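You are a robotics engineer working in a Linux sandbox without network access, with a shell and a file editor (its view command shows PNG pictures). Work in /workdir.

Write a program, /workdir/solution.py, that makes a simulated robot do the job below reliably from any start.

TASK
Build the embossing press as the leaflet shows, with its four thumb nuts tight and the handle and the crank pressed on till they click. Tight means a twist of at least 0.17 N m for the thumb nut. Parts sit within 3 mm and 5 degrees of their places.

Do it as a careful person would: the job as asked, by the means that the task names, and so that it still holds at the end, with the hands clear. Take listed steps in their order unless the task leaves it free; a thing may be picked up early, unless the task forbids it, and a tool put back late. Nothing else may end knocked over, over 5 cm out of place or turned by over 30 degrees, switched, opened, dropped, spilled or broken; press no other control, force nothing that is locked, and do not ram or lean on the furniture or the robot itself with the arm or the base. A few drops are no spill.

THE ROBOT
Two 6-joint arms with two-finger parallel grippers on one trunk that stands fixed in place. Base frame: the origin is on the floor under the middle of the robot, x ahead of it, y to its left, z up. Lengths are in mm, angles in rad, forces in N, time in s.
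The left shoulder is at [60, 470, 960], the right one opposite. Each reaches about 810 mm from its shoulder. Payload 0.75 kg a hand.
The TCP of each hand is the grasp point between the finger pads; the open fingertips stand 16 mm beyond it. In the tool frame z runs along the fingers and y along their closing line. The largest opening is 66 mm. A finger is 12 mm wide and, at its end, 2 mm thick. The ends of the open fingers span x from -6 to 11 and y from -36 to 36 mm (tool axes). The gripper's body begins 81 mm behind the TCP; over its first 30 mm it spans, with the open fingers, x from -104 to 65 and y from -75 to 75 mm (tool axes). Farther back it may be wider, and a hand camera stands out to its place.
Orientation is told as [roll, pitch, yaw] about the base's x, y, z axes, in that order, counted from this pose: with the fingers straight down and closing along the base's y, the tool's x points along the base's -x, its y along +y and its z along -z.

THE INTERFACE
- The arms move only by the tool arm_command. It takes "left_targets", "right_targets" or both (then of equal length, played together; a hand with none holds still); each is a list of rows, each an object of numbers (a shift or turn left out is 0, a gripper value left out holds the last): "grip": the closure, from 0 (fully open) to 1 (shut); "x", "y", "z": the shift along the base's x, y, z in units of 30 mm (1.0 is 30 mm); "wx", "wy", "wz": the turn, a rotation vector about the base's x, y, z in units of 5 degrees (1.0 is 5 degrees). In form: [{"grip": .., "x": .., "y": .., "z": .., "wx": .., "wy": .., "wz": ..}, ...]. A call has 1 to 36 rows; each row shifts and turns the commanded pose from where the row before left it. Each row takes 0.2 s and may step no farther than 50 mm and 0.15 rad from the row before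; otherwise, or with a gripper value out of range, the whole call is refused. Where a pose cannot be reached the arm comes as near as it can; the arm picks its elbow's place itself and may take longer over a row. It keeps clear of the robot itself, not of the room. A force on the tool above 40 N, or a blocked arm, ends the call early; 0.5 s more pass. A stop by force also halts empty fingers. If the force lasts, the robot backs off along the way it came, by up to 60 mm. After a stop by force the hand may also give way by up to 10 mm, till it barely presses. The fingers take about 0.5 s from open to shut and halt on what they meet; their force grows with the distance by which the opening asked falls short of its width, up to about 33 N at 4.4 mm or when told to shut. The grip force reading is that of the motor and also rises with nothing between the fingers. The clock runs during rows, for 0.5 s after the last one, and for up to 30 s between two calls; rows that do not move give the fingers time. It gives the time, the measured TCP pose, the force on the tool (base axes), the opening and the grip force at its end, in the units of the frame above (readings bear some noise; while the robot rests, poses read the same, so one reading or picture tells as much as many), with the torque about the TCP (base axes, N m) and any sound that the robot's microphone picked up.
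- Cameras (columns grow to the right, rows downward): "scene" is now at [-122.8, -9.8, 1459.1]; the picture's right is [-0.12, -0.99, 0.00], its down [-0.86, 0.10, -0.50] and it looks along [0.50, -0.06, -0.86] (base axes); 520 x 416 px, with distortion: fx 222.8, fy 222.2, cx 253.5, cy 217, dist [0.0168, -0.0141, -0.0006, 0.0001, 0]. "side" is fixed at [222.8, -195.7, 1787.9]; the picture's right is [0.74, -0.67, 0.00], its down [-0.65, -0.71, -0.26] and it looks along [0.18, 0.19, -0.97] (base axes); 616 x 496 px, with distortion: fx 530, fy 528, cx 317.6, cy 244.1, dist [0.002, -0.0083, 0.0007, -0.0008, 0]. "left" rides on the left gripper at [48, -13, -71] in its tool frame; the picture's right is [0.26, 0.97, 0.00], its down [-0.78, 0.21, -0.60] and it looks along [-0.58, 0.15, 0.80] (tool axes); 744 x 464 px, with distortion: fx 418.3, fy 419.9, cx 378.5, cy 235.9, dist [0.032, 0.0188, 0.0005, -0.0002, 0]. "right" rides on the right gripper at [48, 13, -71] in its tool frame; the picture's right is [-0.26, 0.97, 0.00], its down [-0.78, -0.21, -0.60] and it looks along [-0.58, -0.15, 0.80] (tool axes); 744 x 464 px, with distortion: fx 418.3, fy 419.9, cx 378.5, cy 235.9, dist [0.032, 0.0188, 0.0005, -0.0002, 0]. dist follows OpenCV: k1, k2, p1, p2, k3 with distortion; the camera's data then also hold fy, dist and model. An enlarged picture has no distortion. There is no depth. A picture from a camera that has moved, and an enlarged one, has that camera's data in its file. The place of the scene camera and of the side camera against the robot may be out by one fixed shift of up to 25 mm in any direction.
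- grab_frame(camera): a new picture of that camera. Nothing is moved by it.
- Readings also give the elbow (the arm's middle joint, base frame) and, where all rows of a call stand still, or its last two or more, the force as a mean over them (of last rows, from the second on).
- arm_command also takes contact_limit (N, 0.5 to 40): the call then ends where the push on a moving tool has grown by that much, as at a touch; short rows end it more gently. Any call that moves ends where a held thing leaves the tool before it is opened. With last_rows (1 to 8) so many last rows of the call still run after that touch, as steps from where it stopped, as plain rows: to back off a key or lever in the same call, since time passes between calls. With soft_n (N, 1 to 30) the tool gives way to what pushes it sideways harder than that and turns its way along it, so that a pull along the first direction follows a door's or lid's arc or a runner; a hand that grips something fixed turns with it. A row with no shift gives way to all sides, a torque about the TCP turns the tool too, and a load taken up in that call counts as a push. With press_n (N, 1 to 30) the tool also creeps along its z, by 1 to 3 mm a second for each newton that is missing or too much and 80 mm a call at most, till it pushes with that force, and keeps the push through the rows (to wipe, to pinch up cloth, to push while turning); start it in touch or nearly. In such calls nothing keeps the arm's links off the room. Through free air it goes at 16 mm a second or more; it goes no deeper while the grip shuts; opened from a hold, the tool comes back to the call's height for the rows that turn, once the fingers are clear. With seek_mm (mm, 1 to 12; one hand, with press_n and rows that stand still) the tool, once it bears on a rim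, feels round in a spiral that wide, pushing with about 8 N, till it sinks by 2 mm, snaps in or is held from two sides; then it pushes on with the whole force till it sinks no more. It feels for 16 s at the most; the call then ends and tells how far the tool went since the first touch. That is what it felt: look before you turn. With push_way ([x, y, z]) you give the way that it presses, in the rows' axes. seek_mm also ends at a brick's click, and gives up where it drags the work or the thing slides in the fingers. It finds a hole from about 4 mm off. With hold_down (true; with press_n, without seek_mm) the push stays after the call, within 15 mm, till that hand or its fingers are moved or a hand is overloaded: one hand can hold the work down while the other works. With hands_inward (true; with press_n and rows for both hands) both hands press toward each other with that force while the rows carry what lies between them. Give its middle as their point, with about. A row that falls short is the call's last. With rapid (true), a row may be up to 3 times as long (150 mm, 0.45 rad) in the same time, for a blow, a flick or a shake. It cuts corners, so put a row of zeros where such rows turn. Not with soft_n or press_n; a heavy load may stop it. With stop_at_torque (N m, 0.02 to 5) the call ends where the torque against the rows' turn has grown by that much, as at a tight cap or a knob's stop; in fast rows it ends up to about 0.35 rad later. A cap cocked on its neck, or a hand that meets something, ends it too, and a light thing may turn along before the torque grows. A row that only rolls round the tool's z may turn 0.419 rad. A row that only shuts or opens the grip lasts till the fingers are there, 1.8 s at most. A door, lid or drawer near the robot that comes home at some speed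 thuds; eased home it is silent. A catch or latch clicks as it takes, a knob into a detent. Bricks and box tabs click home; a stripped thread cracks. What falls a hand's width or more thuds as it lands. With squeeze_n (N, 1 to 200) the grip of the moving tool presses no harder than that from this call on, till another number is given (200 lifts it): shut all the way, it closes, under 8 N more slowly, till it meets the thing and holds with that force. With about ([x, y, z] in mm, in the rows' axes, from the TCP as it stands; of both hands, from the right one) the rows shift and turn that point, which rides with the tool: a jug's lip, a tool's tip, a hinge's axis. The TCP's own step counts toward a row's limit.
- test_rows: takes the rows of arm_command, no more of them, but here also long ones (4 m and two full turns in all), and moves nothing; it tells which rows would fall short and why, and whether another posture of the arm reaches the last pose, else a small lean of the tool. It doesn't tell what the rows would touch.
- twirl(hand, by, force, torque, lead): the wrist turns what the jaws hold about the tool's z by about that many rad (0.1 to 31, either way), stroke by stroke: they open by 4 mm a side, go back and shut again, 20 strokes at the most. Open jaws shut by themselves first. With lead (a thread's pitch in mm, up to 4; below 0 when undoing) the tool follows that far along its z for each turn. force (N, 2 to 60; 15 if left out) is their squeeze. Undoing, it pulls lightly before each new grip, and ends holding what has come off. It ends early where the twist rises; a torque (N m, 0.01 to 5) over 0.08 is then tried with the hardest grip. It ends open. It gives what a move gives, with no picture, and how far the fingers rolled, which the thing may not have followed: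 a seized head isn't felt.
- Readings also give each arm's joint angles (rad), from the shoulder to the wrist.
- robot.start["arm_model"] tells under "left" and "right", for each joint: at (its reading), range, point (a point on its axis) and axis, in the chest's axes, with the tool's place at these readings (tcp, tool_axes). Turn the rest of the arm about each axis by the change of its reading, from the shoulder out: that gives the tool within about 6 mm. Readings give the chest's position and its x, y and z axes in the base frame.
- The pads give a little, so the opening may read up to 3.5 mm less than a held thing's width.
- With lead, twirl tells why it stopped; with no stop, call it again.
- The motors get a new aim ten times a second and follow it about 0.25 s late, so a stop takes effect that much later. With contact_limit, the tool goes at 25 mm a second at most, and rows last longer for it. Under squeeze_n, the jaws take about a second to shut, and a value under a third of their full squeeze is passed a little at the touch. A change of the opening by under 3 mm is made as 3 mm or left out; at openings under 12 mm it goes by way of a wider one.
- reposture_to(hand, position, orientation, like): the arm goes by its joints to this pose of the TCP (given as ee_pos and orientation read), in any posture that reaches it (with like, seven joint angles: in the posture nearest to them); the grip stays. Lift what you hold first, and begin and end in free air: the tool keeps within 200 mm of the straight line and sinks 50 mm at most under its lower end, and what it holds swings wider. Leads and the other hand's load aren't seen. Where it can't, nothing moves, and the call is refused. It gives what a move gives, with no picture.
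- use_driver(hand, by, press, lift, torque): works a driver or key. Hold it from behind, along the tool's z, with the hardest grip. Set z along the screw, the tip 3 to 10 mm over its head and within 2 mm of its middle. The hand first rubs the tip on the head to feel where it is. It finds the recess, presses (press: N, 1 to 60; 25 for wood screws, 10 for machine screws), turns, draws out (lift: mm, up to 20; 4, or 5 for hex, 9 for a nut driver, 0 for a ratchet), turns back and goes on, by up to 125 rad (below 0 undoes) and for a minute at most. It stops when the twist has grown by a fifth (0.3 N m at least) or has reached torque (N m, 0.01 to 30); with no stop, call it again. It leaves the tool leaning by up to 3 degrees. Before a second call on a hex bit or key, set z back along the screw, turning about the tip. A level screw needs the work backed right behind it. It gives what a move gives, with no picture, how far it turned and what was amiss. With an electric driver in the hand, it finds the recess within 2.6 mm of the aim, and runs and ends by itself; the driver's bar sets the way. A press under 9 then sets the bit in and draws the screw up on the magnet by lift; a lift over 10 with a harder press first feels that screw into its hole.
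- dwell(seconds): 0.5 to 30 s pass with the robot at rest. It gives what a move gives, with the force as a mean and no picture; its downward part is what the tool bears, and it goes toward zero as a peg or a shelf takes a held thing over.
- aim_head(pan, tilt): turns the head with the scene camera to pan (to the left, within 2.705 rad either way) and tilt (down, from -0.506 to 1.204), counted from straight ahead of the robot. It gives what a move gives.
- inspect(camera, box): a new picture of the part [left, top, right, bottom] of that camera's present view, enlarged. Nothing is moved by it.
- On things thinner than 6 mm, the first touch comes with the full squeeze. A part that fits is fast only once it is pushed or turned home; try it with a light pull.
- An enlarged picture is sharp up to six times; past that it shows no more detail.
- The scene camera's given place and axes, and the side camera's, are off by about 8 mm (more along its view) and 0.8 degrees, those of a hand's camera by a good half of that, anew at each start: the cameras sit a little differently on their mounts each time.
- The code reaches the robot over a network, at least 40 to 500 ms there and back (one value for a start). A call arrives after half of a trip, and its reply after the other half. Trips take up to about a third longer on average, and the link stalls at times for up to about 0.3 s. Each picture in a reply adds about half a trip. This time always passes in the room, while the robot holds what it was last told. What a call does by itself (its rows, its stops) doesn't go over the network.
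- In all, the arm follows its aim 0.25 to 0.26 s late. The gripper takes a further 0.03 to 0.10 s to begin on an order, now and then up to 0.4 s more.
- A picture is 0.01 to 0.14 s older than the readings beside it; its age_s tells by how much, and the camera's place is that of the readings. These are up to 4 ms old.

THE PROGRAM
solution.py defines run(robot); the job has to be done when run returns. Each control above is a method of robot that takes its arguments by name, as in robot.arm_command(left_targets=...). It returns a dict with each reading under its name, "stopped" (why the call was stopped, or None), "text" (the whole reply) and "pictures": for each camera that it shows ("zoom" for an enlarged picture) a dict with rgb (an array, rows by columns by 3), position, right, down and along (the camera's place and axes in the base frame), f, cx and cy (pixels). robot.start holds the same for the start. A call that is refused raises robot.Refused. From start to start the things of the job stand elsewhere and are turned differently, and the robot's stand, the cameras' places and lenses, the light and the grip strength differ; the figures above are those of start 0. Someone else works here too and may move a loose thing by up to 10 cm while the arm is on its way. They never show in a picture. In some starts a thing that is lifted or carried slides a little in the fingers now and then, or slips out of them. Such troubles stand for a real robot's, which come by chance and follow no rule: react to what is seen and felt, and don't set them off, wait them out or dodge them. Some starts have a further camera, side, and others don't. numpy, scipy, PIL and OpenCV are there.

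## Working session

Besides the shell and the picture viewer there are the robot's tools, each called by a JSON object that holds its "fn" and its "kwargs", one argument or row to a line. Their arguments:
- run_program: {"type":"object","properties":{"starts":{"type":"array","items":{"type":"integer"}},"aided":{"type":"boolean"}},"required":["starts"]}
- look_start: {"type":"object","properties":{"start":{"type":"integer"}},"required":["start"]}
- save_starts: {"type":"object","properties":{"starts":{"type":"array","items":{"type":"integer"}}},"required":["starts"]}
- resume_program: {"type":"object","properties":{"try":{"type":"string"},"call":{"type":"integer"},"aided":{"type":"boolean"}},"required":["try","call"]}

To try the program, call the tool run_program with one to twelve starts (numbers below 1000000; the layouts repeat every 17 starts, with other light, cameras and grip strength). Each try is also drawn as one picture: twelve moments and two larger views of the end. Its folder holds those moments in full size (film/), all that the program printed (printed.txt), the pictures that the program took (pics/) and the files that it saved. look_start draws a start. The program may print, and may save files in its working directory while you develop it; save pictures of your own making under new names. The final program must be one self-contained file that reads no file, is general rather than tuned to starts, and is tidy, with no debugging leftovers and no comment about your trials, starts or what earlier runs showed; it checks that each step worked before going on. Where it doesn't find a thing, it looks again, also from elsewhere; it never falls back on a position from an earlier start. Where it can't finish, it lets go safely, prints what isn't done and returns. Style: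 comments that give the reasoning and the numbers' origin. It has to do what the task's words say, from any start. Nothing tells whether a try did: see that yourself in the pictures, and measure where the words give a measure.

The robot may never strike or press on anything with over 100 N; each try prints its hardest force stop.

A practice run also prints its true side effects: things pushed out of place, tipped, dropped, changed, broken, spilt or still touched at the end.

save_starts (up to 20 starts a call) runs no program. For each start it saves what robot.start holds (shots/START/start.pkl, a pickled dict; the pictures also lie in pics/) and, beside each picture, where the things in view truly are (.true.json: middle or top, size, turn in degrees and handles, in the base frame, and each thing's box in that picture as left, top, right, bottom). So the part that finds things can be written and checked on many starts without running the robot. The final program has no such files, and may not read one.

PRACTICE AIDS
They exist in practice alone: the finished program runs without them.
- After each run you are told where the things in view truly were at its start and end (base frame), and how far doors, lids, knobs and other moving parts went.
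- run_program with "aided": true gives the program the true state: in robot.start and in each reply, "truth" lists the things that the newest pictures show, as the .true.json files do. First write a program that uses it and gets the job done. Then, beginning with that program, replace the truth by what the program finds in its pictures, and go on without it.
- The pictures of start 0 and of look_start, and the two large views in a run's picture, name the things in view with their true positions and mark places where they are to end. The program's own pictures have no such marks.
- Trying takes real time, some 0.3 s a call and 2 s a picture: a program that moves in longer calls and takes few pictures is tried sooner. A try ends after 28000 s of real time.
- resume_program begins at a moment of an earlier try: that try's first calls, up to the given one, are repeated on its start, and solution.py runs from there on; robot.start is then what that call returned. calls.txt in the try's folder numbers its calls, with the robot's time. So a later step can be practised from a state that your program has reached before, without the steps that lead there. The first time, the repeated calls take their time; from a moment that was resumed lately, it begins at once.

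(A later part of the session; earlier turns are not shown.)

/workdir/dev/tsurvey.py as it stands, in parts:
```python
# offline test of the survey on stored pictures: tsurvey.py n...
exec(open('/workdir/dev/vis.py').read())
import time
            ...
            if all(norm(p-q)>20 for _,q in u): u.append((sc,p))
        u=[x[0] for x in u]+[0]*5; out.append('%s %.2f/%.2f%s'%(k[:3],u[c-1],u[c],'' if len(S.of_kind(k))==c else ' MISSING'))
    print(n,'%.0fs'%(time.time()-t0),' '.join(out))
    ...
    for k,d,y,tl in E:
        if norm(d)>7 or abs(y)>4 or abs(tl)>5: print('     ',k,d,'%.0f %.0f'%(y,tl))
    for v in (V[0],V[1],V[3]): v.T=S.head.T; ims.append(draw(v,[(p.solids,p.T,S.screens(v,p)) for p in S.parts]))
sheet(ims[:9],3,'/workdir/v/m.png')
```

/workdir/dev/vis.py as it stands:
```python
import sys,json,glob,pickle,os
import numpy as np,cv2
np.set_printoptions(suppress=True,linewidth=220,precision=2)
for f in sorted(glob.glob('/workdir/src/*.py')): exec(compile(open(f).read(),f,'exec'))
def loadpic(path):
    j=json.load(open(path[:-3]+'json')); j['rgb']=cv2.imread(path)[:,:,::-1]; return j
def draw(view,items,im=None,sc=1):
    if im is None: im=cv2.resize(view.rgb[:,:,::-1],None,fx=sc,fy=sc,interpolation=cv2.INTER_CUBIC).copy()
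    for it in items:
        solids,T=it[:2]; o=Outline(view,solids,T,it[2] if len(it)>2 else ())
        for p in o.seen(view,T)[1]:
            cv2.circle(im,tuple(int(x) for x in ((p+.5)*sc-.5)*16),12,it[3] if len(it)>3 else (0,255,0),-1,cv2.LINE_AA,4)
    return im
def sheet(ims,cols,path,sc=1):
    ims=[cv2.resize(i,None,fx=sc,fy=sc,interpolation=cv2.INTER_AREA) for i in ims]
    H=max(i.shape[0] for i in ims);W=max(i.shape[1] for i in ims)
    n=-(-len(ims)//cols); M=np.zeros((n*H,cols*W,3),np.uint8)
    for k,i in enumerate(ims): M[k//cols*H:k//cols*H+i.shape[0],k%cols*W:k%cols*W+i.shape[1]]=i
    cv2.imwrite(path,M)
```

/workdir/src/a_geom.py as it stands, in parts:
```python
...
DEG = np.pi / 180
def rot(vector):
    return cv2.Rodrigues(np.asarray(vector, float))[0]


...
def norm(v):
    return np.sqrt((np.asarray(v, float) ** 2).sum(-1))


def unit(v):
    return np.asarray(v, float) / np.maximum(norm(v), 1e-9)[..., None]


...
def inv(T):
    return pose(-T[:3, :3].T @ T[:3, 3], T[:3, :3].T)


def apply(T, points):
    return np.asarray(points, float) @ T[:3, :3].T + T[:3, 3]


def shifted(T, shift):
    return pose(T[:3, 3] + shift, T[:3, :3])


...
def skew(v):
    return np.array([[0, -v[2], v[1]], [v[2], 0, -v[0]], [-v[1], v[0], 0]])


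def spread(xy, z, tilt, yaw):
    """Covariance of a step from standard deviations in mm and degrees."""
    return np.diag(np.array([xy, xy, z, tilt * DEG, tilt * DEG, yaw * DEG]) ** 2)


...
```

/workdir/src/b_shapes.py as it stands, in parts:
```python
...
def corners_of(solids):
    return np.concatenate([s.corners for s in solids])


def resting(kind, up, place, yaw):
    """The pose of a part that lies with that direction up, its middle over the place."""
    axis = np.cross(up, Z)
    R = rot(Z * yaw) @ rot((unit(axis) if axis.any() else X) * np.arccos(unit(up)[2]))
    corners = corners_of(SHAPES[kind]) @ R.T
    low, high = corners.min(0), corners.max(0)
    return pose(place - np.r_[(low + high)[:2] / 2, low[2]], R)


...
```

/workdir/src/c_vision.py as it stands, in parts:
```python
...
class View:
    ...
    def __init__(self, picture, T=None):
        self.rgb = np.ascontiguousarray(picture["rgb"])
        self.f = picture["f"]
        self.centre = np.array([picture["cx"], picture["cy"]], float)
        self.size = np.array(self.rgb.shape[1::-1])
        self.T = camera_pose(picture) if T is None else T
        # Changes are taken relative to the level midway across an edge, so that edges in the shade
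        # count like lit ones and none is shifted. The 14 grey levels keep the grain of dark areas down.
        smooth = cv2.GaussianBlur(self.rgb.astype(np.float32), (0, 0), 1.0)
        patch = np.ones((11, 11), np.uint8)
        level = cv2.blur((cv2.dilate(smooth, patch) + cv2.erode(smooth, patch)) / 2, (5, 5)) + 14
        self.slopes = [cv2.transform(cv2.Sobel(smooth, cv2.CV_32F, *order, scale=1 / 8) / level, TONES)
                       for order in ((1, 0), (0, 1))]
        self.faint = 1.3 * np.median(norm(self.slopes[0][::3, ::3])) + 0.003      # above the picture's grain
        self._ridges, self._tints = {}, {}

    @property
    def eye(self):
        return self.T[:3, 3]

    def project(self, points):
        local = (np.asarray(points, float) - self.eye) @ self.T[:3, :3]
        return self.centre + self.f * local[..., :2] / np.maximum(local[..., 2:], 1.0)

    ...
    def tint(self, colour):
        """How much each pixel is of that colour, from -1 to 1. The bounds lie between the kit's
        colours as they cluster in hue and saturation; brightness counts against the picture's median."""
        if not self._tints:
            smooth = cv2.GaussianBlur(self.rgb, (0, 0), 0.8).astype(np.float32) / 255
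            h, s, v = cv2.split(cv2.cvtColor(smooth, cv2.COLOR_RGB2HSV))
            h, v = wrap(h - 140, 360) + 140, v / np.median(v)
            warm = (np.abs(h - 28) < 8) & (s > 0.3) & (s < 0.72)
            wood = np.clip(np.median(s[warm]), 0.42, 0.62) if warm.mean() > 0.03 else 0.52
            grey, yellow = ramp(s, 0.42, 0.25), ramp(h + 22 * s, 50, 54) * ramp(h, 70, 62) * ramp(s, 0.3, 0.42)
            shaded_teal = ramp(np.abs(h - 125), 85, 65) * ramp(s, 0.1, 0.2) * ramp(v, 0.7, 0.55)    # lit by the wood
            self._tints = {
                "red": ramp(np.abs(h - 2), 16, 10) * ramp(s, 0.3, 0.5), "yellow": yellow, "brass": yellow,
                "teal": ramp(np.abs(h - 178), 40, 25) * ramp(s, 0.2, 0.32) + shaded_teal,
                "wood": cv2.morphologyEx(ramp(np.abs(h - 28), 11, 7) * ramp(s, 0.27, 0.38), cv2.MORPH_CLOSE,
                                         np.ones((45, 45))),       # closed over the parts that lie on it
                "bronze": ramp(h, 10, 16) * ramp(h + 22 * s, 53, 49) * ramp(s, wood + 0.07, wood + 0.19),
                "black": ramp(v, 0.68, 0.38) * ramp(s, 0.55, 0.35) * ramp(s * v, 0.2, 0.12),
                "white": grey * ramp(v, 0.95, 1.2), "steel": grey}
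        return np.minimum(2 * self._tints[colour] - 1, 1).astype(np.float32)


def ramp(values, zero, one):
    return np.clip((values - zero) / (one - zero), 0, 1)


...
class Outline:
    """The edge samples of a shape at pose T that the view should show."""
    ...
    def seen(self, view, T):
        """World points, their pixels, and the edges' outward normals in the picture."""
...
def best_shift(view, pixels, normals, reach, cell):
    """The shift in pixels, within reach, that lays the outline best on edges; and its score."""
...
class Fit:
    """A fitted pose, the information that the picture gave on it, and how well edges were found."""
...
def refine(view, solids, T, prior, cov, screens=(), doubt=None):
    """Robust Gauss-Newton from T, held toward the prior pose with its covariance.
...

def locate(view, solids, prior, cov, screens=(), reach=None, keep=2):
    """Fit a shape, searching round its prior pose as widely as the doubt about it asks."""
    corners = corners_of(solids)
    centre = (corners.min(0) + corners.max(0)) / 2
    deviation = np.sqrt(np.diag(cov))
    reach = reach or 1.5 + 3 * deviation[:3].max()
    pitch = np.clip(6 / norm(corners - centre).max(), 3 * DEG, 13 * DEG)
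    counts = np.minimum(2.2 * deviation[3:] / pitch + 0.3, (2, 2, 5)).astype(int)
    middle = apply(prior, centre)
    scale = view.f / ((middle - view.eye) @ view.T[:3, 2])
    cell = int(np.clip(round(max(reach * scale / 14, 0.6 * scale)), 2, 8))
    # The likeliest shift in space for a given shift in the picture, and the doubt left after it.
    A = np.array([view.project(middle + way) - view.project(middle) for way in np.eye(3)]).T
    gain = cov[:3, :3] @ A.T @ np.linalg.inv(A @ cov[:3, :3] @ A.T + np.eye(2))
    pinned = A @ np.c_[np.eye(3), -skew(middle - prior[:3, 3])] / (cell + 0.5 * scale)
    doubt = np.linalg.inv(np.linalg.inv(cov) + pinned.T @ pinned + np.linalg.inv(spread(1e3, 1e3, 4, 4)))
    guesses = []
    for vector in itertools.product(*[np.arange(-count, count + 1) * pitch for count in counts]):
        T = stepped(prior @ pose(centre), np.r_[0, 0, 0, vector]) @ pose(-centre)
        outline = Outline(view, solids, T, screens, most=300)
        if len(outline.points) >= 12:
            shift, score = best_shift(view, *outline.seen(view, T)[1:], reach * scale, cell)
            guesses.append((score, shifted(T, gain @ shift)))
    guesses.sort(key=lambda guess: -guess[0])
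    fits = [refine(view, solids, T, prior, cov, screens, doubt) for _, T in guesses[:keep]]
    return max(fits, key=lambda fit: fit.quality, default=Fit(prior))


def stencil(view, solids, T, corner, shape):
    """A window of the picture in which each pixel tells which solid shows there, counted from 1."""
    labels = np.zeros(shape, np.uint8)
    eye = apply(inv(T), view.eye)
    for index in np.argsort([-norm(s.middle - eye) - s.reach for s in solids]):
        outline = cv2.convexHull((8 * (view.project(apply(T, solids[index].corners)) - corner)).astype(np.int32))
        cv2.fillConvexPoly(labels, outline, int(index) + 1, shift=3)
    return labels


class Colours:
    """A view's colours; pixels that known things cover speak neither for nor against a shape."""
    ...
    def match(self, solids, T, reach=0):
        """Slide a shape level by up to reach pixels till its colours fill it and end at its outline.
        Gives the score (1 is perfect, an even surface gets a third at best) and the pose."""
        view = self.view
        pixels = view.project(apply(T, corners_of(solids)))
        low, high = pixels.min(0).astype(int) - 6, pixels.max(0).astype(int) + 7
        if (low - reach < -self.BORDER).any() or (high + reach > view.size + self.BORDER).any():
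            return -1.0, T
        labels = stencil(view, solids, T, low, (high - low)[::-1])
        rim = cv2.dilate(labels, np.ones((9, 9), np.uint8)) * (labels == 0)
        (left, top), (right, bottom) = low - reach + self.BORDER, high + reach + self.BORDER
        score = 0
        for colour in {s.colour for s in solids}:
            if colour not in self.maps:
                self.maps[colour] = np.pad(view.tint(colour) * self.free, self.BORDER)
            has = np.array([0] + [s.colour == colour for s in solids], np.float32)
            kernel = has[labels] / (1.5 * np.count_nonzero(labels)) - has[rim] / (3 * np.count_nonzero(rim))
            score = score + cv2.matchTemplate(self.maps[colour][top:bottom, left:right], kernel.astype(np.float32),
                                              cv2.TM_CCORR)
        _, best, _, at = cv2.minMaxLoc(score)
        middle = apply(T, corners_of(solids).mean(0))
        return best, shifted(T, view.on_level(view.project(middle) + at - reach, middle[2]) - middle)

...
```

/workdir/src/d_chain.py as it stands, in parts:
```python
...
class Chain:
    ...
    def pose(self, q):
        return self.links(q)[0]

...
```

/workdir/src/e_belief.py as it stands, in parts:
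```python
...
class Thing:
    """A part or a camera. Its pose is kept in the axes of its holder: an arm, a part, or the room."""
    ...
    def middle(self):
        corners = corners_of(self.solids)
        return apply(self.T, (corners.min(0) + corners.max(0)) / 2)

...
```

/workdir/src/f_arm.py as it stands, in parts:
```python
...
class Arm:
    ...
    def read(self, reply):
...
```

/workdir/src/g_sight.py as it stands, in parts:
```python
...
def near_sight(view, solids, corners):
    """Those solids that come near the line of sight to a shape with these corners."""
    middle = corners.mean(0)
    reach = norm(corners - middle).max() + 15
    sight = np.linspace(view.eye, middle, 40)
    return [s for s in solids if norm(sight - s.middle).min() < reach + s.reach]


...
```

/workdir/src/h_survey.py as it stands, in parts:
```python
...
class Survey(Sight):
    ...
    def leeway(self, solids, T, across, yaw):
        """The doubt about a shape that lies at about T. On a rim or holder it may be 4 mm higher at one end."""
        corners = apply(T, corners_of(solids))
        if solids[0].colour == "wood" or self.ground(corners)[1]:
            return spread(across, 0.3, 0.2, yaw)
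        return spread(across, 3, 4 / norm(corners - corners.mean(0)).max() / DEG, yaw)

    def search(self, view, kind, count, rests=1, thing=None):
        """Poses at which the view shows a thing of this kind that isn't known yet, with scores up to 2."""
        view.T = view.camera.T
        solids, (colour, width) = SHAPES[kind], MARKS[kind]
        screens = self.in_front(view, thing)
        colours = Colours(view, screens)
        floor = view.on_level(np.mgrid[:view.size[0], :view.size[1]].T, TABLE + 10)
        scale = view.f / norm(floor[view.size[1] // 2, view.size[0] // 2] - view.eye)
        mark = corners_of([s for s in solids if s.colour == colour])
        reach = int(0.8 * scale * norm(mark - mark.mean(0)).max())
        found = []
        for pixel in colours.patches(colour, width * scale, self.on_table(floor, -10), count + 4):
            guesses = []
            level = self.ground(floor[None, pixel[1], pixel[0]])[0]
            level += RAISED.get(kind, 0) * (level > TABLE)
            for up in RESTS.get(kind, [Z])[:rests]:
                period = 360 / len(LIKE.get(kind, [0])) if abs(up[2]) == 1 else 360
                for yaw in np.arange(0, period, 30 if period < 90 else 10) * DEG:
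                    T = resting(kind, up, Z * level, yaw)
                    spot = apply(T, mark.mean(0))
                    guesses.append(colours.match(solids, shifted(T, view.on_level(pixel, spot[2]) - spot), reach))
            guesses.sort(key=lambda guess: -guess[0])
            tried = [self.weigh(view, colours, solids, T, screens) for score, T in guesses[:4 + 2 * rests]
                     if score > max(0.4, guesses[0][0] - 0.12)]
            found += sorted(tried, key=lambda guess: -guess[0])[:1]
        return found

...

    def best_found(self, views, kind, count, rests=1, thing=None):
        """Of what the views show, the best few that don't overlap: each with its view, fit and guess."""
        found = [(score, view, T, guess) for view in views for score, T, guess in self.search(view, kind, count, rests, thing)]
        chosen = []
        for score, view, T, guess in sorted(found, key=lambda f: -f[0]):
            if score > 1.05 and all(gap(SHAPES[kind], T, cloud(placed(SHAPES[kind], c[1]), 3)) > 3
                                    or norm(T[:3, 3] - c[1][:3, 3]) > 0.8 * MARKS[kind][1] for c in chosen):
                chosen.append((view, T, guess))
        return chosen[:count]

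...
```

View /workdir/v/m.png

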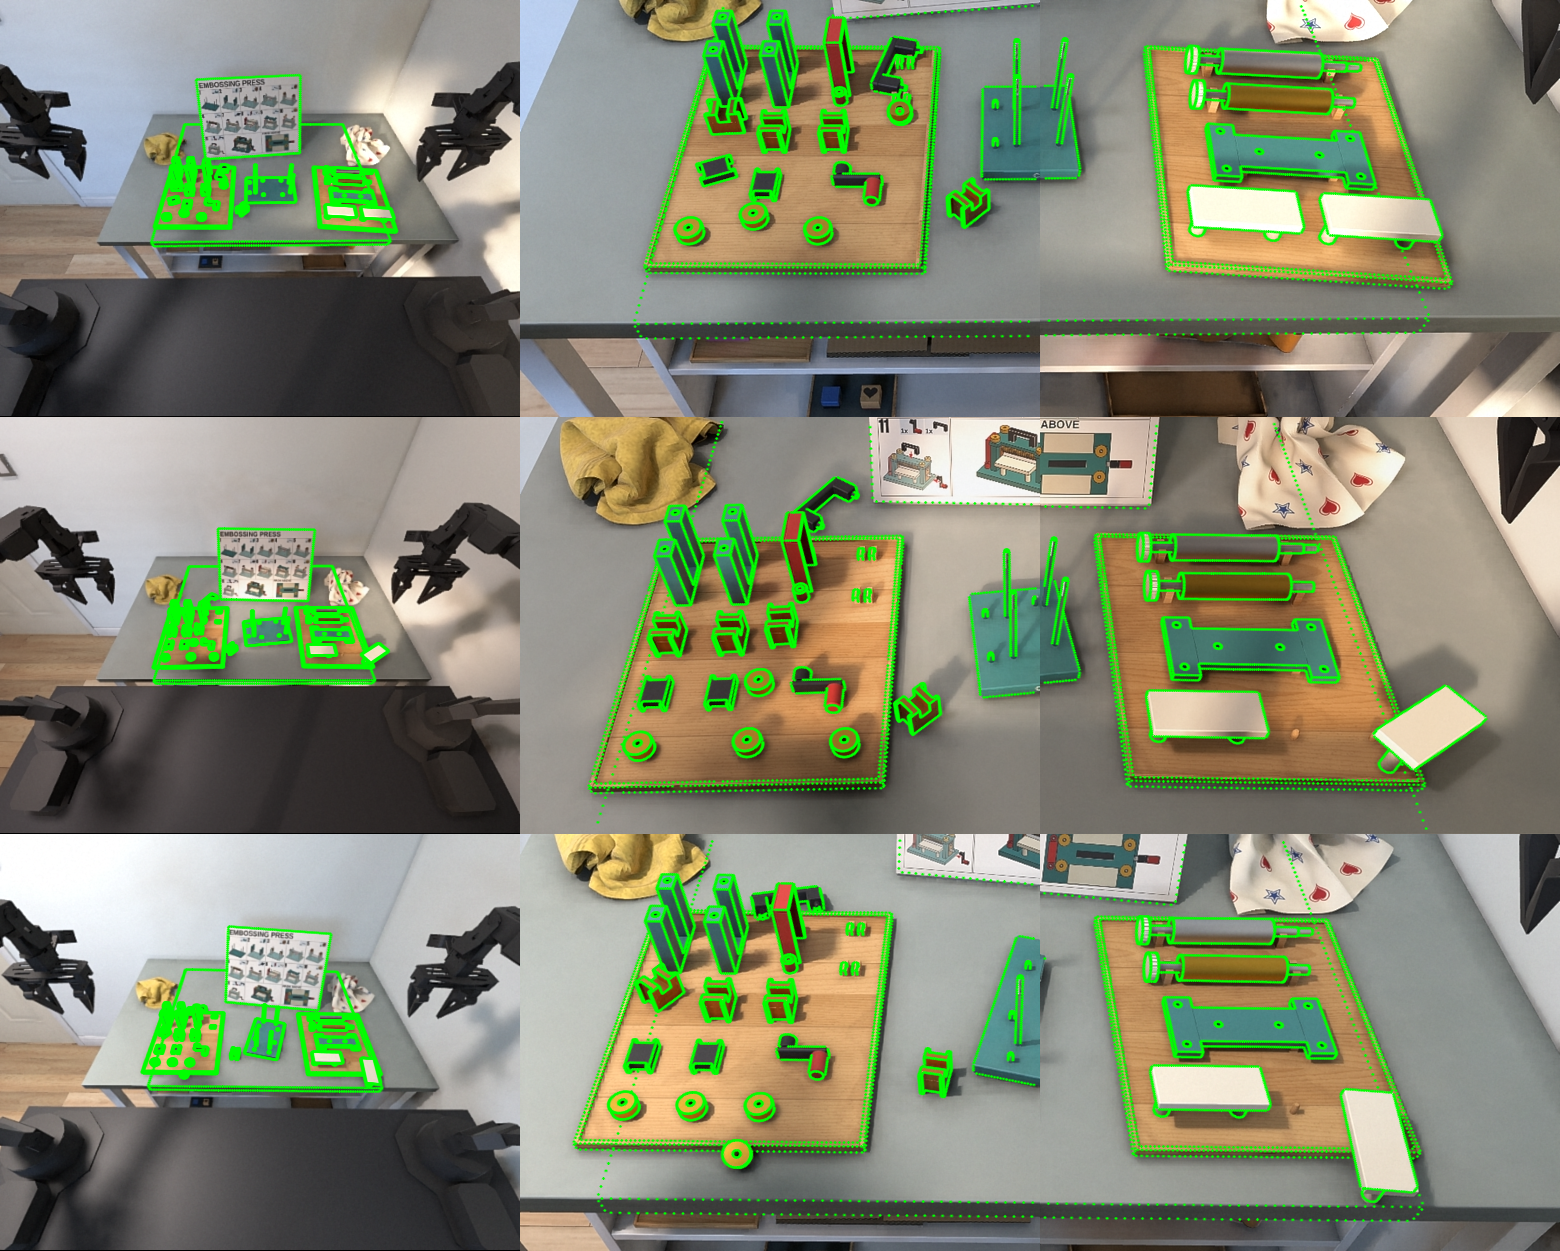

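```bash
cd /workdir && sed -i "s/len(S.of_kind(k))==c else/len(S.of_kind(k))==c or k=='tray' else/; s/'%s %.2f\/%.2f%s'%(k\[:3\],u\[c-1\],u\[c\],/'%s %d\/%d%s'%(k[:3],100*u[c-1],100*u[c],/" dev/tsurvey.py && export OMP_NUM_THREADS=1 && (python dev/tsurvey.py 2 4 5 6 7 8 9 > /tmp/a.txt 2>&1 & python dev/tsurvey.py 10 11 12 13 14 15 16 > /tmp/b.txt 2>&1; wait; cat /tmp/a.txt /tmp/b.txt | sed 's/\/0 / /g')
```

```text
2 14s fra 160/63 gua 175 bri 177 fee 177/101 bra 132 ste 129/94 cra 150 blo 159 nut 163/115 han 144 pad 131 bas 158 tra 133/0
4 12s fra 146 gua 168 bri 168 fee 163/104 bra 131 ste 120/95 cra 138 blo 140 nut 157/99 han 116 pad 94 MISSING bas 149 tra 156/0
      pad [-23.49 -89.79   2.04] -51 0
      feed plate [ 4.14 -4.76 -3.25] -0 1
5 12s fra 154/66 gua 176 bri 173 fee 171/102 bra 138 ste 124/80 cra 154 blo 131 nut 167/118 han 148 pad 0 MISSING bas 153 tra 146/0
      pad [ -1.3  -50.32   1.96] 71 0
6 14s fra 150 gua 175 bri 173 fee 169/97 bra 135 ste 101/93 MISSING cra 148 blo 142 nut 147/105 han 157/118 pad 0 MISSING bas 150 tra 154/0
      pad [ -0.76 -61.88   1.97] 0 0
      steel roller [-155.29  262.09  -22.  ] -38 0
7 14s fra 151 gua 170 bri 171 fee 175/103 bra 133 ste 125/84 cra 142 blo 161 nut 152/93 han 155/104 pad 0 MISSING bas 156 tra 143/0
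      frame [ 3.69  4.86 -3.52] 0 0
      pad [  10.03 -347.34   -6.  ] -51 0
      pad [  10.03 -285.34   -6.  ] -51 0
8 14s fra 141 gua 169 bri 172 fee 168/103 bra 127 ste 110/92 cra 142 blo 150 nut 142/116 han 138 pad 0 MISSING bas 151/94 tra 154/76
      frame [10.31  1.87 -3.6 ] -1 0
      frame [ 9.07  1.4  -3.57] -1 0
      pad [ 4.47 63.45  1.92] -1 0
      brass roller [-7.88 -0.4   1.87] -1 0
      feed plate [-7.3   1.54  0.3 ] -0 0
      guard [ 8.36  0.34 -4.07] -1 0
      bridge [-6.75  0.23  1.91] -1 0
9 12s fra 138 gua 171 bri 168 fee 171/99 bra 131 ste 118/95 cra 138 blo 143 nut 147 han 144 pad 122 bas 152/80 tra 149/88
10 12s fra 138/67 gua 173 bri 167 fee 171/100 bra 130 ste 95/91 MISSING cra 145 blo 165 nut 141 han 148/102 pad 86 MISSING bas 156 tra 161/55
      pad [ -5.25 -61.89   1.99] 0 0
      steel roller [-128.36  282.86  -21.97] 157 0
      feed plate [ 5.9  -4.7  -2.15] 0 -1
11 14s fra 158 gua 172 bri 174 fee 175/102 bra 137 ste 129/90 cra 145 blo 162 nut 159/105 han 138 pad 130 bas 155 tra 163/0
      frame [ 5.23  3.79 -3.54] -0 0
12 13s fra 165/81 gua 174 bri 174 fee 181/103 bra 144 ste 135/87 cra 156 blo 165 nut 167/117 han 131 pad 130 bas 152 tra 163/0
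      feed plate [ 7.21 -6.24 -6.9 ] 0 -1
13 12s fra 144 gua 168 bri 170 fee 165/97 bra 130 ste 90/84 MISSING cra 128 blo 157 nut 152/93 han 158 pad 127/72 bas 155/90 tra 152/51
      steel roller [-188.98  319.92  -21.96] -13 0
14 15s fra 145/71 gua 170 bri 139 fee 178/96 bra 128 ste 127/98 cra 146 blo 143 nut 152/98 han 139 pad 0 MISSING bas 118 tra 114/67
      frame [-1.28  8.82 -2.21] -1 2
      frame [-1.45  7.   -1.58] -0 2
      block [-10.37   4.38   2.1 ] 0 0
      block [-11.75   2.7    2.1 ] 0 0
      block [-9.62  2.69  2.1 ] 0 0
      block [-11.91  -1.19   2.1 ] 0 0
      pad [  74.06 -380.03   -5.99] 1 0
      pad [  74.06 -318.03   -5.99] 1 0
      steel roller [ -3.29 -11.48   5.85] -3 3
      brass roller [ -2.25 -10.44   2.07] -0 0
      feed plate [-18.21  -4.11  12.97] -0 2
      feed plate [ -6.51 -17.88  -1.59] -1 -3
      bridge [ -7.28 -10.05   2.12] -1 0
      nut [-14.73   3.24   2.1 ] -0 0
15 14s fra 147 gua 167 bri 171 fee 167/103 bra 133 ste 119/90 cra 150 blo 160 nut 157/111 han 139 pad 0 MISSING bas 153 tra 160/71
      pad [ -5.12 -62.4    1.97] 1 0
      feed plate [ 6.89 -5.38 -4.75] -1 -2
16 13s fra 154 gua 173 bri 176 fee 173/93 bra 135 ste 96/82 MISSING cra 129 blo 161 nut 159/113 han 137 pad 136/80 bas 154 tra 159/77
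      steel roller [-129.31  297.78  -22.03] 122 0
```

```bash
cd /workdir && python - <<'E'
s=open('src/c_vision.py').read()
s=s.replace('''"black": ramp(v, 0.68, 0.38) * ramp(s, 0.55, 0.35) * ramp(s * v, 0.2, 0.12),''','''"black": ramp(v / around, 0.62, 0.42) * ramp(s, 0.55, 0.35) * ramp(s * v, 0.24, 0.16),''')
s=s.replace('''            self._tints = {
''','''            patch = np.ones((45, 45), np.uint8)     # wider than a small part
            around = np.maximum(cv2.morphologyEx(v, cv2.MORPH_CLOSE, patch), 0.9)
            self._tints = {
''')
s=s.replace('''cv2.MORPH_CLOSE,
                                         np.ones((45, 45))),       # closed over the parts that lie on it''','cv2.MORPH_CLOSE, patch),')
s=s.replace('"steel": grey}','"steel": ramp(s, wood, wood - 0.15)}')
s=s.replace('''has[labels] / (1.5 * np.count_nonzero(labels)) - has[rim] / (3 * np.count_nonzero(rim))''','''has[labels] / (1.5 * np.count_nonzero(labels))
            kernel = kernel * 1.3 if colour == "steel" else kernel - has[rim] / (3 * np.count_nonzero(rim))''')
open('src/c_vision.py','w').write(s)
s=open('dev/tsurvey.py').read()
s=s.replace("for v in (V[0],V[1],V[3])","for v in V[1:]").replace("norm(d)>7","norm(d)>12")
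open('dev/tsurvey.py','w').write(s)
s=open('dev/vis.py').read()
s=s.replace("*16),12,it[3]","*16),6,it[3]").replace("for p in o.seen(view,T)[1]:","for p in o.seen(view,T)[1][::2]:")
open('dev/vis.py','w').write(s)
E
python dev/tsurvey.py 14 13 | sed 's/\/0 / /g' | head -5
```

```text
14 15s fra 139/64 gua 171 bri 165 fee 179/94 bra 121 ste 130/120 cra 138 blo 136 nut 141/102 han 147 pad 130 bas 163/133 tra 165/0
      steel roller [17.95 -1.92  3.9 ] 6 6
13 14s fra 144 gua 168 bri 170 fee 165/97 bra 127 ste 133/124 cra 130 blo 157 nut 152/93 han 160 pad 130/108 bas 166/102 tra 152/51
      steel roller [14.36 -3.88  2.46] 4 4
```

View /workdir/v/m.png

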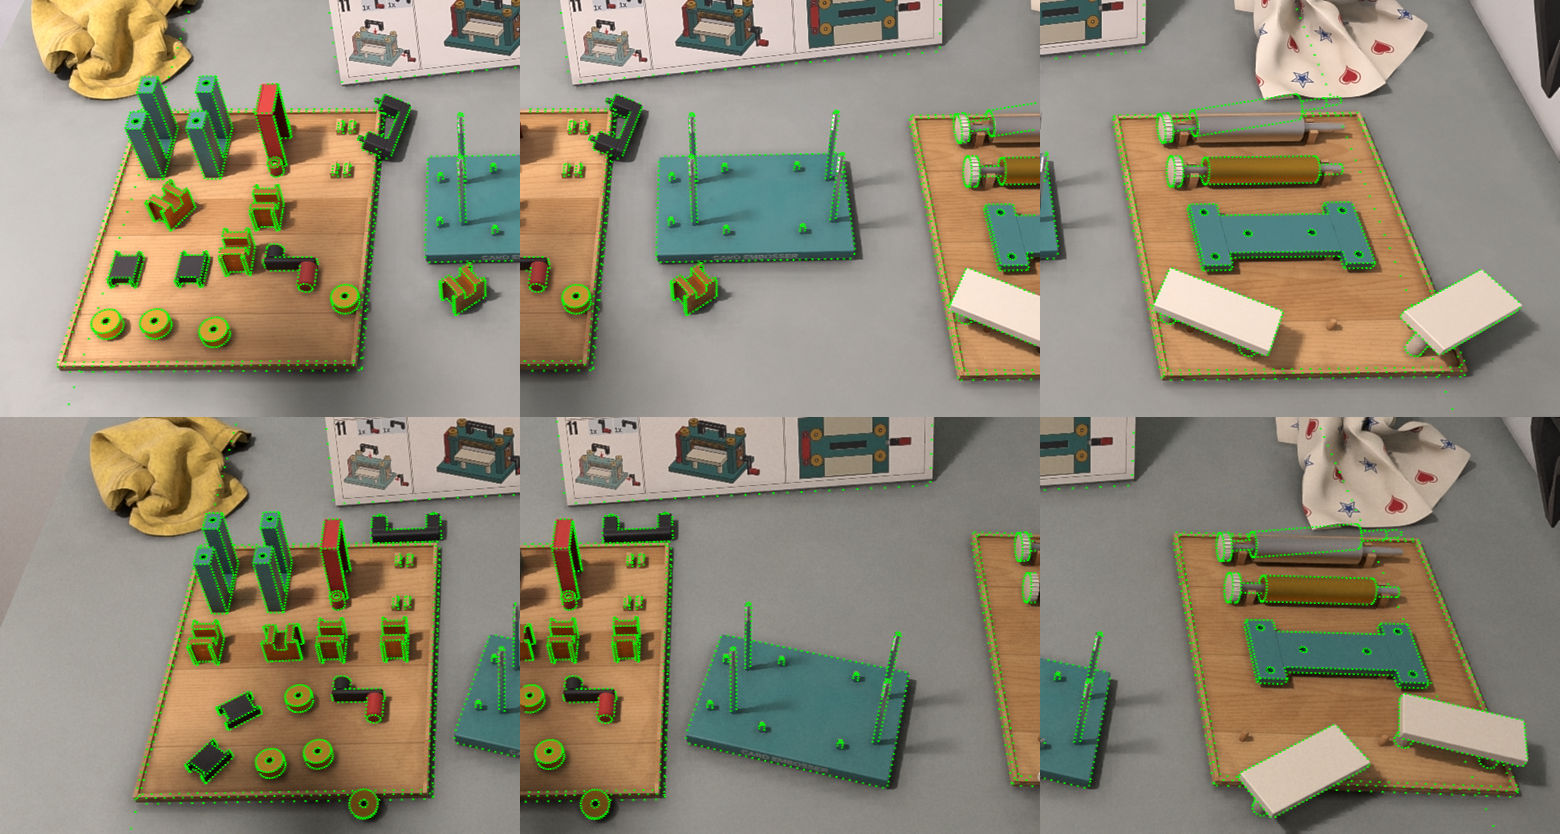

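```bash
cd /workdir && python - <<'E'
s=open('src/c_vision.py').read()
s=s.replace('''has[labels] / (1.5 * np.count_nonzero(labels))
            kernel = kernel * 1.3 if colour == "steel" else kernel - has[rim] / (3 * np.count_nonzero(rim))''','''has[labels] / (1.5 * np.count_nonzero(labels)) - has[rim] / (3 * np.count_nonzero(rim))''')
a=s.index('def locate('); b=s.index('def stencil(')
s=s[:a]+'''def rough_fit(view, solids, T, screens, reach):
    """The shift in pixels, within reach mm, that lays a shape on edges; how finely it is known; its score."""
    scale = view.f / ((apply(T, middle_of(solids)) - view.eye) @ view.T[:3, 2])
    cell = int(np.clip(round(max(reach * scale / 14, 0.6 * scale)), 2, 8))
    outline = Outline(view, solids, T, screens, most=300)
    if len(outline.points) < 12:
        return np.zeros(2), cell, 0.0
    shift, score = best_shift(view, *outline.seen(view, T)[1:], reach * scale, cell)
    return shift, cell + 0.5 * scale, score


def locate(view, solids, prior, cov, screens=(), reach=None, keep=2):
    """Fit a shape, searching round its prior pose as widely as the doubt about it asks."""
    middle = apply(prior, middle_of(solids))
    size = norm(apply(prior, corners_of(solids)) - middle).max()
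    deviation = np.sqrt(np.diag(cov))
    # The likeliest shift in space for a given shift in the picture, and the doubt about the depth that is left.
    A = np.array([view.project(middle + way) - view.project(middle) for way in np.eye(3)]).T
    gain = cov[:3, :3] @ A.T @ np.linalg.inv(A @ cov[:3, :3] @ A.T + np.eye(2))
    depth = np.sqrt(np.trace(cov[:3, :3] - gain @ A @ cov[:3, :3]))
    # Guesses lie so close that from one to the next the outline turns by 6 mm or grows by 3 %.
    pitches = np.r_[0.03 * norm(middle - view.eye), [np.clip(6 / size, 3 * DEG, 13 * DEG)] * 3]
    counts = np.minimum(2.2 * np.r_[depth, deviation[3:]] / pitches + 0.3, (1, 2, 2, 5)).astype(int)
    guesses = []
    for steps in itertools.product(*[range(-count, count + 1) for count in counts]):
        if norm(steps / (counts + 0.6)) <= 1:
            away, *vector = steps * pitches
            T = pose(middle + away * unit(middle - view.eye), rot(vector)) @ shifted(prior, -middle)
            shift, fineness, score = rough_fit(view, solids, T, screens, reach or 1.5 + 3 * deviation[:3].max())
            guesses.append((score, shifted(T, gain @ shift)))
    guesses.sort(key=lambda guess: -guess[0])
    pinned = A @ np.c_[np.eye(3), -skew(middle - prior[:3, 3])] / fineness
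    doubt = np.linalg.inv(np.linalg.inv(cov) + pinned.T @ pinned + np.linalg.inv(spread(pitches[0], pitches[0], 4, 4)))
    fits = [refine(view, solids, T, prior, cov, screens, doubt) for score, T in guesses[:keep] if score > 0]
    return max(fits, key=lambda fit: fit.quality, default=Fit(prior))


'''+s[b:]
open('src/c_vision.py','w').write(s)
s=open('src/b_shapes.py').read()
s=s.replace('''def resting(''','''def middle_of(solids):
    corners = corners_of(solids)
    return (corners.min(0) + corners.max(0)) / 2


def resting(''')
open('src/b_shapes.py','w').write(s)
s=open('src/e_belief.py').read()
s=s.replace('''        corners = corners_of(self.solids)
        return apply(self.T, (corners.min(0) + corners.max(0)) / 2)''','''        return apply(self.T, middle_of(self.solids))''')
open('src/e_belief.py','w').write(s)
s=open('src/h_survey.py').read()
a=s.index('            guesses.sort(key'); b=s.index('    def best_found')
s=s[:a]+'''            guesses.sort(key=lambda guess: -guess[0])
            guesses = [guess for guess in guesses[:40] if guess[0] > max(0.38, guesses[0][0] - 0.15)]
            if guesses:
                near = near_sight(view, screens, apply(guesses[0][1], corners_of(solids)))
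                guesses.sort(key=lambda guess: -guess[0] - 2 * rough_fit(view, solids, guess[1], near, 6)[2])
                found.append(max((self.weigh(view, colours, solids, T, near) for _, T in guesses[:2 + rests]),
                                 key=lambda weighed: weighed[0]))
        return found

    def weigh(self, view, colours, solids, T, screens):
        """Fit a guess to the edges, and score it by edges and colours."""
        doubt = self.leeway(solids, T, 5, 3) + self.belief.doubt(Thing(None, T), view.camera)
        fit = locate(view, solids, T, doubt, screens, 6)
        return fit.quality + colours.match(solids, fit.T)[0], fit.T, T

'''+s[b:]
s=s.replace("30 if period < 90 else 10)","30 if period < 90 else 7.5)")
open('src/h_survey.py','w').write(s)
E
export OMP_NUM_THREADS=1; (python dev/tsurvey.py 1 2 3 4 5 6 7 8 9 > /tmp/a.txt 2>&1 & python dev/tsurvey.py 10 11 12 13 14 15 16 17 > /tmp/b.txt 2>&1; wait; cat /tmp/a.txt /tmp/b.txt | sed 's/\/0 / /g')
```

```text
1 16s fra 158 gua 169 bri 170 fee 180/102 bra 133 ste 129/82 cra 154 blo 146 nut 159/103 han 152 pad 151 bas 151 tra 167/0
2 19s fra 160/74 gua 175 bri 177 fee 177/101 bra 131 ste 140/97 cra 154 blo 159 nut 163/116 han 147 pad 144 bas 161 tra 159/0
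3 16s fra 156/72 gua 173 bri 167 fee 175/99 bra 132 ste 128/90 cra 146 blo 150 nut 148/106 han 147 pad 134 bas 152 tra 156/71
4 17s fra 149/68 gua 168 bri 168 fee 166/104 bra 135 ste 131/94 cra 145 blo 142 nut 161/100 han 149 pad 132/90 bas 151 tra 156/0
5 16s fra 154/71 gua 176 bri 174 fee 173/104 bra 139 ste 131/80 cra 156 blo 131 nut 166/117 han 152 pad 143/99 bas 154 tra 151/0
6 19s fra 150/70 gua 174 bri 173 fee 168/95 bra 138 ste 125/96 cra 152 blo 141 nut 147/104 han 162/114 pad 138/80 bas 154 tra 161/0
7 18s fra 148 gua 170 bri 171 fee 175/100 bra 133 ste 131/83 cra 146 blo 161 nut 152/94 han 165 pad 138 bas 159 tra 143/0
8 17s fra 141/63 gua 169 bri 172 fee 168/104 bra 129 ste 120/92 cra 146 blo 149 nut 142/116 han 150 pad 132/101 bas 153/99 tra 154/76
9 17s fra 138/70 gua 171 bri 169 fee 171/101 bra 132 ste 128/91 cra 141 blo 143 nut 148 han 149 pad 137/100 bas 154/92 tra 149/68
10 19s fra 138/71 gua 173 bri 167 fee 171/99 bra 132 ste 124/95 cra 147 blo 166 nut 141 han 153/96 pad 132/95 bas 159 tra 161/55
11 16s fra 158 gua 174 bri 174 fee 175/105 bra 137 ste 137/100 cra 152 blo 162 nut 159/105 han 139 pad 145 bas 157 tra 164/0
12 21s fra 165/81 gua 174 bri 174 fee 181/98 bra 142/77 ste 141/88 cra 158 blo 165 nut 154/118 han 133 pad 147/106 bas 154 tra 163/0
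13 18s fra 144/69 gua 169 bri 170 fee 165/97 bra 131 ste 121/89 cra 130 blo 157 nut 152/93 han 160/83 pad 131/107 bas 158/94 tra 152/51
14 18s fra 142/67 gua 171 bri 166 fee 180/90 bra 126 ste 126/94 cra 143 blo 139 nut 145/102 han 146 pad 132 bas 153 tra 168/0
15 17s fra 147/78 gua 170 bri 170 fee 167/93 bra 134 ste 129/89 cra 152 blo 160 nut 158/112 han 138 pad 138/103 bas 156 tra 154/70
16 17s fra 155/68 gua 174 bri 176 fee 173/96 bra 138 ste 126/84 cra 136 blo 162 nut 160/113 han 139 pad 139/95 bas 157 tra 158/0
17 14s fra 159 gua 169 bri 170 fee 174/102 bra 137 ste 132/95 cra 150 blo 125 nut 161/112 han 119 pad 144 bas 154 tra 148/0
```

```bash
cd /workdir
for r in 018 019 037; do echo "#### $r"; awk '/^def run\(robot\)/{p=1} p' runs/${r}_start5/solution.py | cut -c1-330; done; grep -v " fit " runs/019_start5/log.txt | head -12 | cut -c1-200;  grep -v " fit " runs/037_start5/log.txt | tail -22 | cut -c1-170
```

```text
#### 018
def run(robot):
    robot=Rec(robot); S=load('/workdir/runs/017_start5/state24.pkl'); L,R=S.arms; base=S.parts[0]
    g=G((-66,0,45)); pick(S,L,base,g,66,up=80)
    goal=flat_pose(365,10,740,20*DEG)@g
    L.slide(goal,pitch=6,free=False); st(L,'dragged',goal)
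    L.slide(goal,pitch=6,free=False); st(L,'dragged',goal)
    L.play([L.q],free=False); st(L,'relaxed',goal)
    L.grip(66); st(L,'open',goal); S.belief.put(base,flat_pose(*base.T[:2,3],740,yaw_of(base.T)),spread(4,.02,.02,3))
    L.slide(shifted(L.T,Z*100)); swing(L,view_pose(L,apply(base.T,(0,0,30)),290)); S.see(L.camera.look(),base); log(base.T[:3,3],yaw_of(base.T)/DEG); save(S)
    fr=S.parts[2]; log(fr.T[:3,3],yaw_of(fr.T)/DEG)
    g=G((0,-26,50),np.pi/2); pick(S,L,fr,g,36,up=60)
    L.slide(shifted(L.T,Z*150)); st(L,'lifted'); S.see(L.camera.look(),fr); log('inhand',sd(step_between(inv(g),fr.local)))
    goal=lambda h:base.T@pose((-66,0,h))@turn(Z*np.pi)@inv(fr.local)
    swing(L,goal(150)); L.slide(goal(113)); 
    for i in range(2):
        v=L.camera.look(); S.see(v,fr); S.see(v,base); st(L,'hover',goal(113))
        for k in range(4): L.slide(goal(112)); st(L,'  settle',goal(112))
    save(S)
    for h in (102,90,60,30,14,8):
        L.slide(goal(h),pitch=3,free=False); st(L,'down %d'%h,goal(h))
    v=L.camera.look(); S.belief.loosen(fr.slot,spread(1,1,2,2)); S.see(v,fr); S.see(v,base)
    L.grip(30); st(L,'open',goal(14)); L.slide(shifted(L.T,Z*100)); peek(L.camera,'end')
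#### 019
def run(robot):
  try:
    robot=Rec(robot); S=load('/workdir/runs/017_start5/state24.pkl'); L,R=S.arms; base=S.parts[0]; P=S.parts
    for stud,pts in (((-66,26,30),[(335,-45),(300,-20)]),):
        g=G(stud,np.pi/2); travel(S,L,shifted(base.T@g,Z*100)); L.slide(base.T@g,opening=24); L.settle(base.T@g,1); L.grip(0); st(L,'shut')
        for p in pts:
            goal=pose((*p,L.T[2,3]),L.T[:3,:3]); L.slide(goal,pitch=5,free=False); st(L,'dragged',goal)
        L.play([L.q],free=False); L.grip(24); at=apply(L.T,(3.6,0,12)); L.slide(shifted(L.T,Z*100)); L.grip(66)
        swing(L,view_pose(L,at+[60,0,0],300)); v=L.camera.look(); best=None
        for yaw in range(-20,50,12):
            T=flat_pose(*at[:2],740,yaw*DEG)@pose((-stud[0],-stud[1],0)); S.belief.put(base,T,spread(5,.02,.02,4)); f=_fit(S,v,base)
            if not best or f.quality>best[0]: best=(f.quality,level(f.T))
        best[1][2,3]=740; S.belief.put(base,best[1],spread(4,.02,.02,3)); S.see(v,base); log(base.T[:3,3],yaw_of(base.T)/DEG)
    save(S)
    for fr,x in ((P[2],-66),(P[1],66)): fitpart(S,fr,lambda:base.T@pose((x,0,14)),93.3,[base],tol=.6)
    for b,fr in ((P[6],P[2]),(P[5],P[1])): fitpart(S,b,lambda:level(fr.T@pose((0,0,73)))@pose((0,0,SILL-73)),73-SILL,[base,fr])
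  except Trouble: log(traceback.format_exc()[-300:])
#### 037
def run(robot):
  try:
    robot=Rec(robot); S=load('/workdir/runs/035_start5/state745.pkl'); L,R=S.arms; base=S.parts[0]; P=S.parts; nut=P[15]; L.held=None
    L.slide(shifted(L.T,Z*60)); L.align(); L.grip(66)
    S.belief.put(nut,base.T@pose((-66,26,102)),spread(.3,1,.5,1),base); S.belief.loosen(base.slot,spread(5,.01,.01,3))
    travel(S,L,view_pose(L,apply(base.T,(0,0,50)),260)); v=L.camera.look(); S.see(v,base); S.see(v,P[14]); S.see(v,nut)
    g=Grasp((0,0,6.5),24,0,0); g.T=turn(np.cross(unit(apply(g.T,L.chain.wrist_in_tool)),Z))@g.T; log(apply(g.T,L.chain.wrist_in_tool))
    def at(a,dz=0):
        T=pose(apply(base.T,(-66,26,nut.local[2,3]+dz))); a0=L.posture(T@g.T,-1)[5]; return T@turn(Z*(a-a0))@g.T
    def roll(b,pitch=.14,dz=0,**k):
        path=[L.posture(at(a,dz),-1) for a in np.linspace(L.q[5],b,int(abs(b-L.q[5])/pitch)+2)[1:]]
        ok=L.play(path,free=False,**k); log('roll %.2f lag %.3f'%(b,b-L.q[5]),apply(inv(base.T)@L.T,PAD),L.force,L.reply['left_wrist_torque'][2],L.opening); return ok and L.q[5]-b<.04 and L.opening>15
    def look():
        v=R.camera.look(nut.corners,45); S.belief.loosen(base.slot,spread(1,.01,.01,.5)); S.see(v,P[14]); S.belief.put(nut,base.T@pose((-66,26,nut.local[2,3])),spread(.3,1,.5,1),base); S.see(v,nut); log('nut',nut.local[:3,3],base.T[:2,3],yaw_of(base.T)/DEG)
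    look(); travel(S,L,at(2.8,30),opening=36); L.slide(at(2.8,12)); L.settle(at(2.8),.7); L.grip(0,15)
    for k in range(24):
        if L.q[5]<-1.6:
            L.play([L.q],free=False); L.grip(34); roll(2.8); look(); L.settle(at(2.8),.8); L.grip(0)
        ok=roll(max(-2.9,L.q[5]-(2.8 if nut.local[2,3]>98.8 else 1.4)),dz=-.5)
        if not ok or abs(L.reply['left_wrist_torque'][2])>.13: break
    look(); save(S)
    for k in range(6):
        L.send([L.chain.solve(L.aim)+[0,0,0,0,0,-.02]]); log(L.q[5]*100,L.reply['left_wrist_torque'])
        if abs(L.reply['left_wrist_torque'][2])>.5: break
    robot.grab_frame(camera='right')
  except Exception: log(traceback.format_exc()[-400:])
[25 54s] travel 20 0.0s [-0.8  1.1 -1.4 -0.1  0.4 -0.4]
[32 61s] shut  F [-0.7  2.2  0.6] [-0.15, -0.11, -0.03] w 5.4 31.4
[33 65s] dragged [-3.4  2.  -3.   0.7  0.4 -0.1] F [-7.  10.9  0. ] [-0.02, -0.22, 0.0] w 5.4 31.2
[34 67s] dragged [13.9  5.5 -2.9 -0.1 -0.6  1.4] F [  9.1 -10.    0.2] [0.19, 0.01, -0.02] w 5.8 31.4
[40 78s] [382.  -36.6 740. ] 5.827675601381003
[40 78s] SAVED 
[40 78s] plan frame 103 left cost 0.0 clear 18.1 5.8 lean 0 [  0.  -22.4  67. ] 0.1s
[41 82s] travel 12 0.0s [ 0.8  2.3  1.7 -0.1 -0.4  0.5]
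[46 87s] at [ 0.6  0.2  0.4  0.1 -0.2 -0.1] F [-1.4  0.4  1.2] [0.02, 0.09, 0.04] w 30.1 0.1
[47 88s] shut [ 0.6 -0.   0.3 -0.1 -0.2 -0. ] F [ 0.  -0.7  2.6] [0.04, -0.05, -0.01] w 15.4 31.4
[48 90s] lifted  F [ 0.8  0.1 -4.5] [-0.03, -0.07, -0.03] w 15.4 31.3
[49 90s] inhand [ 0.4  0.3  0.2 -0.1 -0.1 -0.2]
[792 1129s] nut [-66.1  25.9  99.2] [358.8 -15.7] 0.2616759433326989
[795 1136s] roll -0.01 lag 0.003 [-65.1  25.8 104.2] [ 2.3 -1.7  0.7] 0.01 22.4
[796 1141s] roll -2.81 lag 0.002 [-67.9  28.8 103.9] [-1.8  3.5  2.8] 0.05 22.4
[800 1152s] roll 2.80 lag 0.007 [-67.1  25.6 106.4] [ 1.2 -2.6 -0.5] 0.0 34.6
[801 1152s] nut [-66.1  25.8  98.4] [358.  -14.7] -0.409008561064415
[806 1160s] roll 1.39 lag -0.004 [-64.9  26.4 105.2] [ 2.3 -2.4 -1. ] 0.04 22.4
[807 1162s] roll -0.00 lag 0.003 [-65.4  24.9 105.1] [ 1.4 -3.8  0.4] -0.01 22.4
[808 1165s] roll -1.40 lag 0.014 [-67.   25.1 104.9] [ 1.2 -2.5 -0.3] 0.01 22.4
[809 1168s] roll -2.82 lag 0.005 [-67.   26.5 104.8] [ 1.5 -2.1  4.1] 0.04 22.4
[813 1180s] roll 2.80 lag 0.014 [-67.1  24.9 104.8] [ 1.1 -2.8 -0.6] -0.01 33.6
[814 1180s] nut [-66.   25.9  97.5] [358.  -14.6] -0.4206173740021286
[817 1185s] roll 1.39 lag 0.002 [-65.6  26.3 104.2] [ 0.6 -0.2 -6.7] 0.01 22.7
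[818 1188s] roll -0.01 lag 0.003 [-65.7  25.7 104.3] [ 1.5 -2.2 -8.2] 0.03 22.7
[819 1191s] roll -1.41 lag -0.012 [-64.5  27.1 104. ] [ 0.5 -0.6 -1.7] 0.22 23.7
[820 1191s] nut [-66.1  25.9  97. ] [357.9 -14.4] -0.35957782281300055
[820 1191s] SAVED 
[821 1192s] -142.47434680270595 [0.01, -0.05, 0.22]
[822 1193s] -144.05428467760018 [-0.16, -0.05, 0.17]
[823 1194s] -146.56078244986307 [-0.13, -0.01, 0.21]
[824 1195s] -148.36259747685955 [0.14, 0.0, 0.2]
[825 1195s] -150.30429702381784 [-0.1, -0.04, 0.17]
[826 1196s] -152.32751626573938 [0.17, 0.03, 0.12]
```

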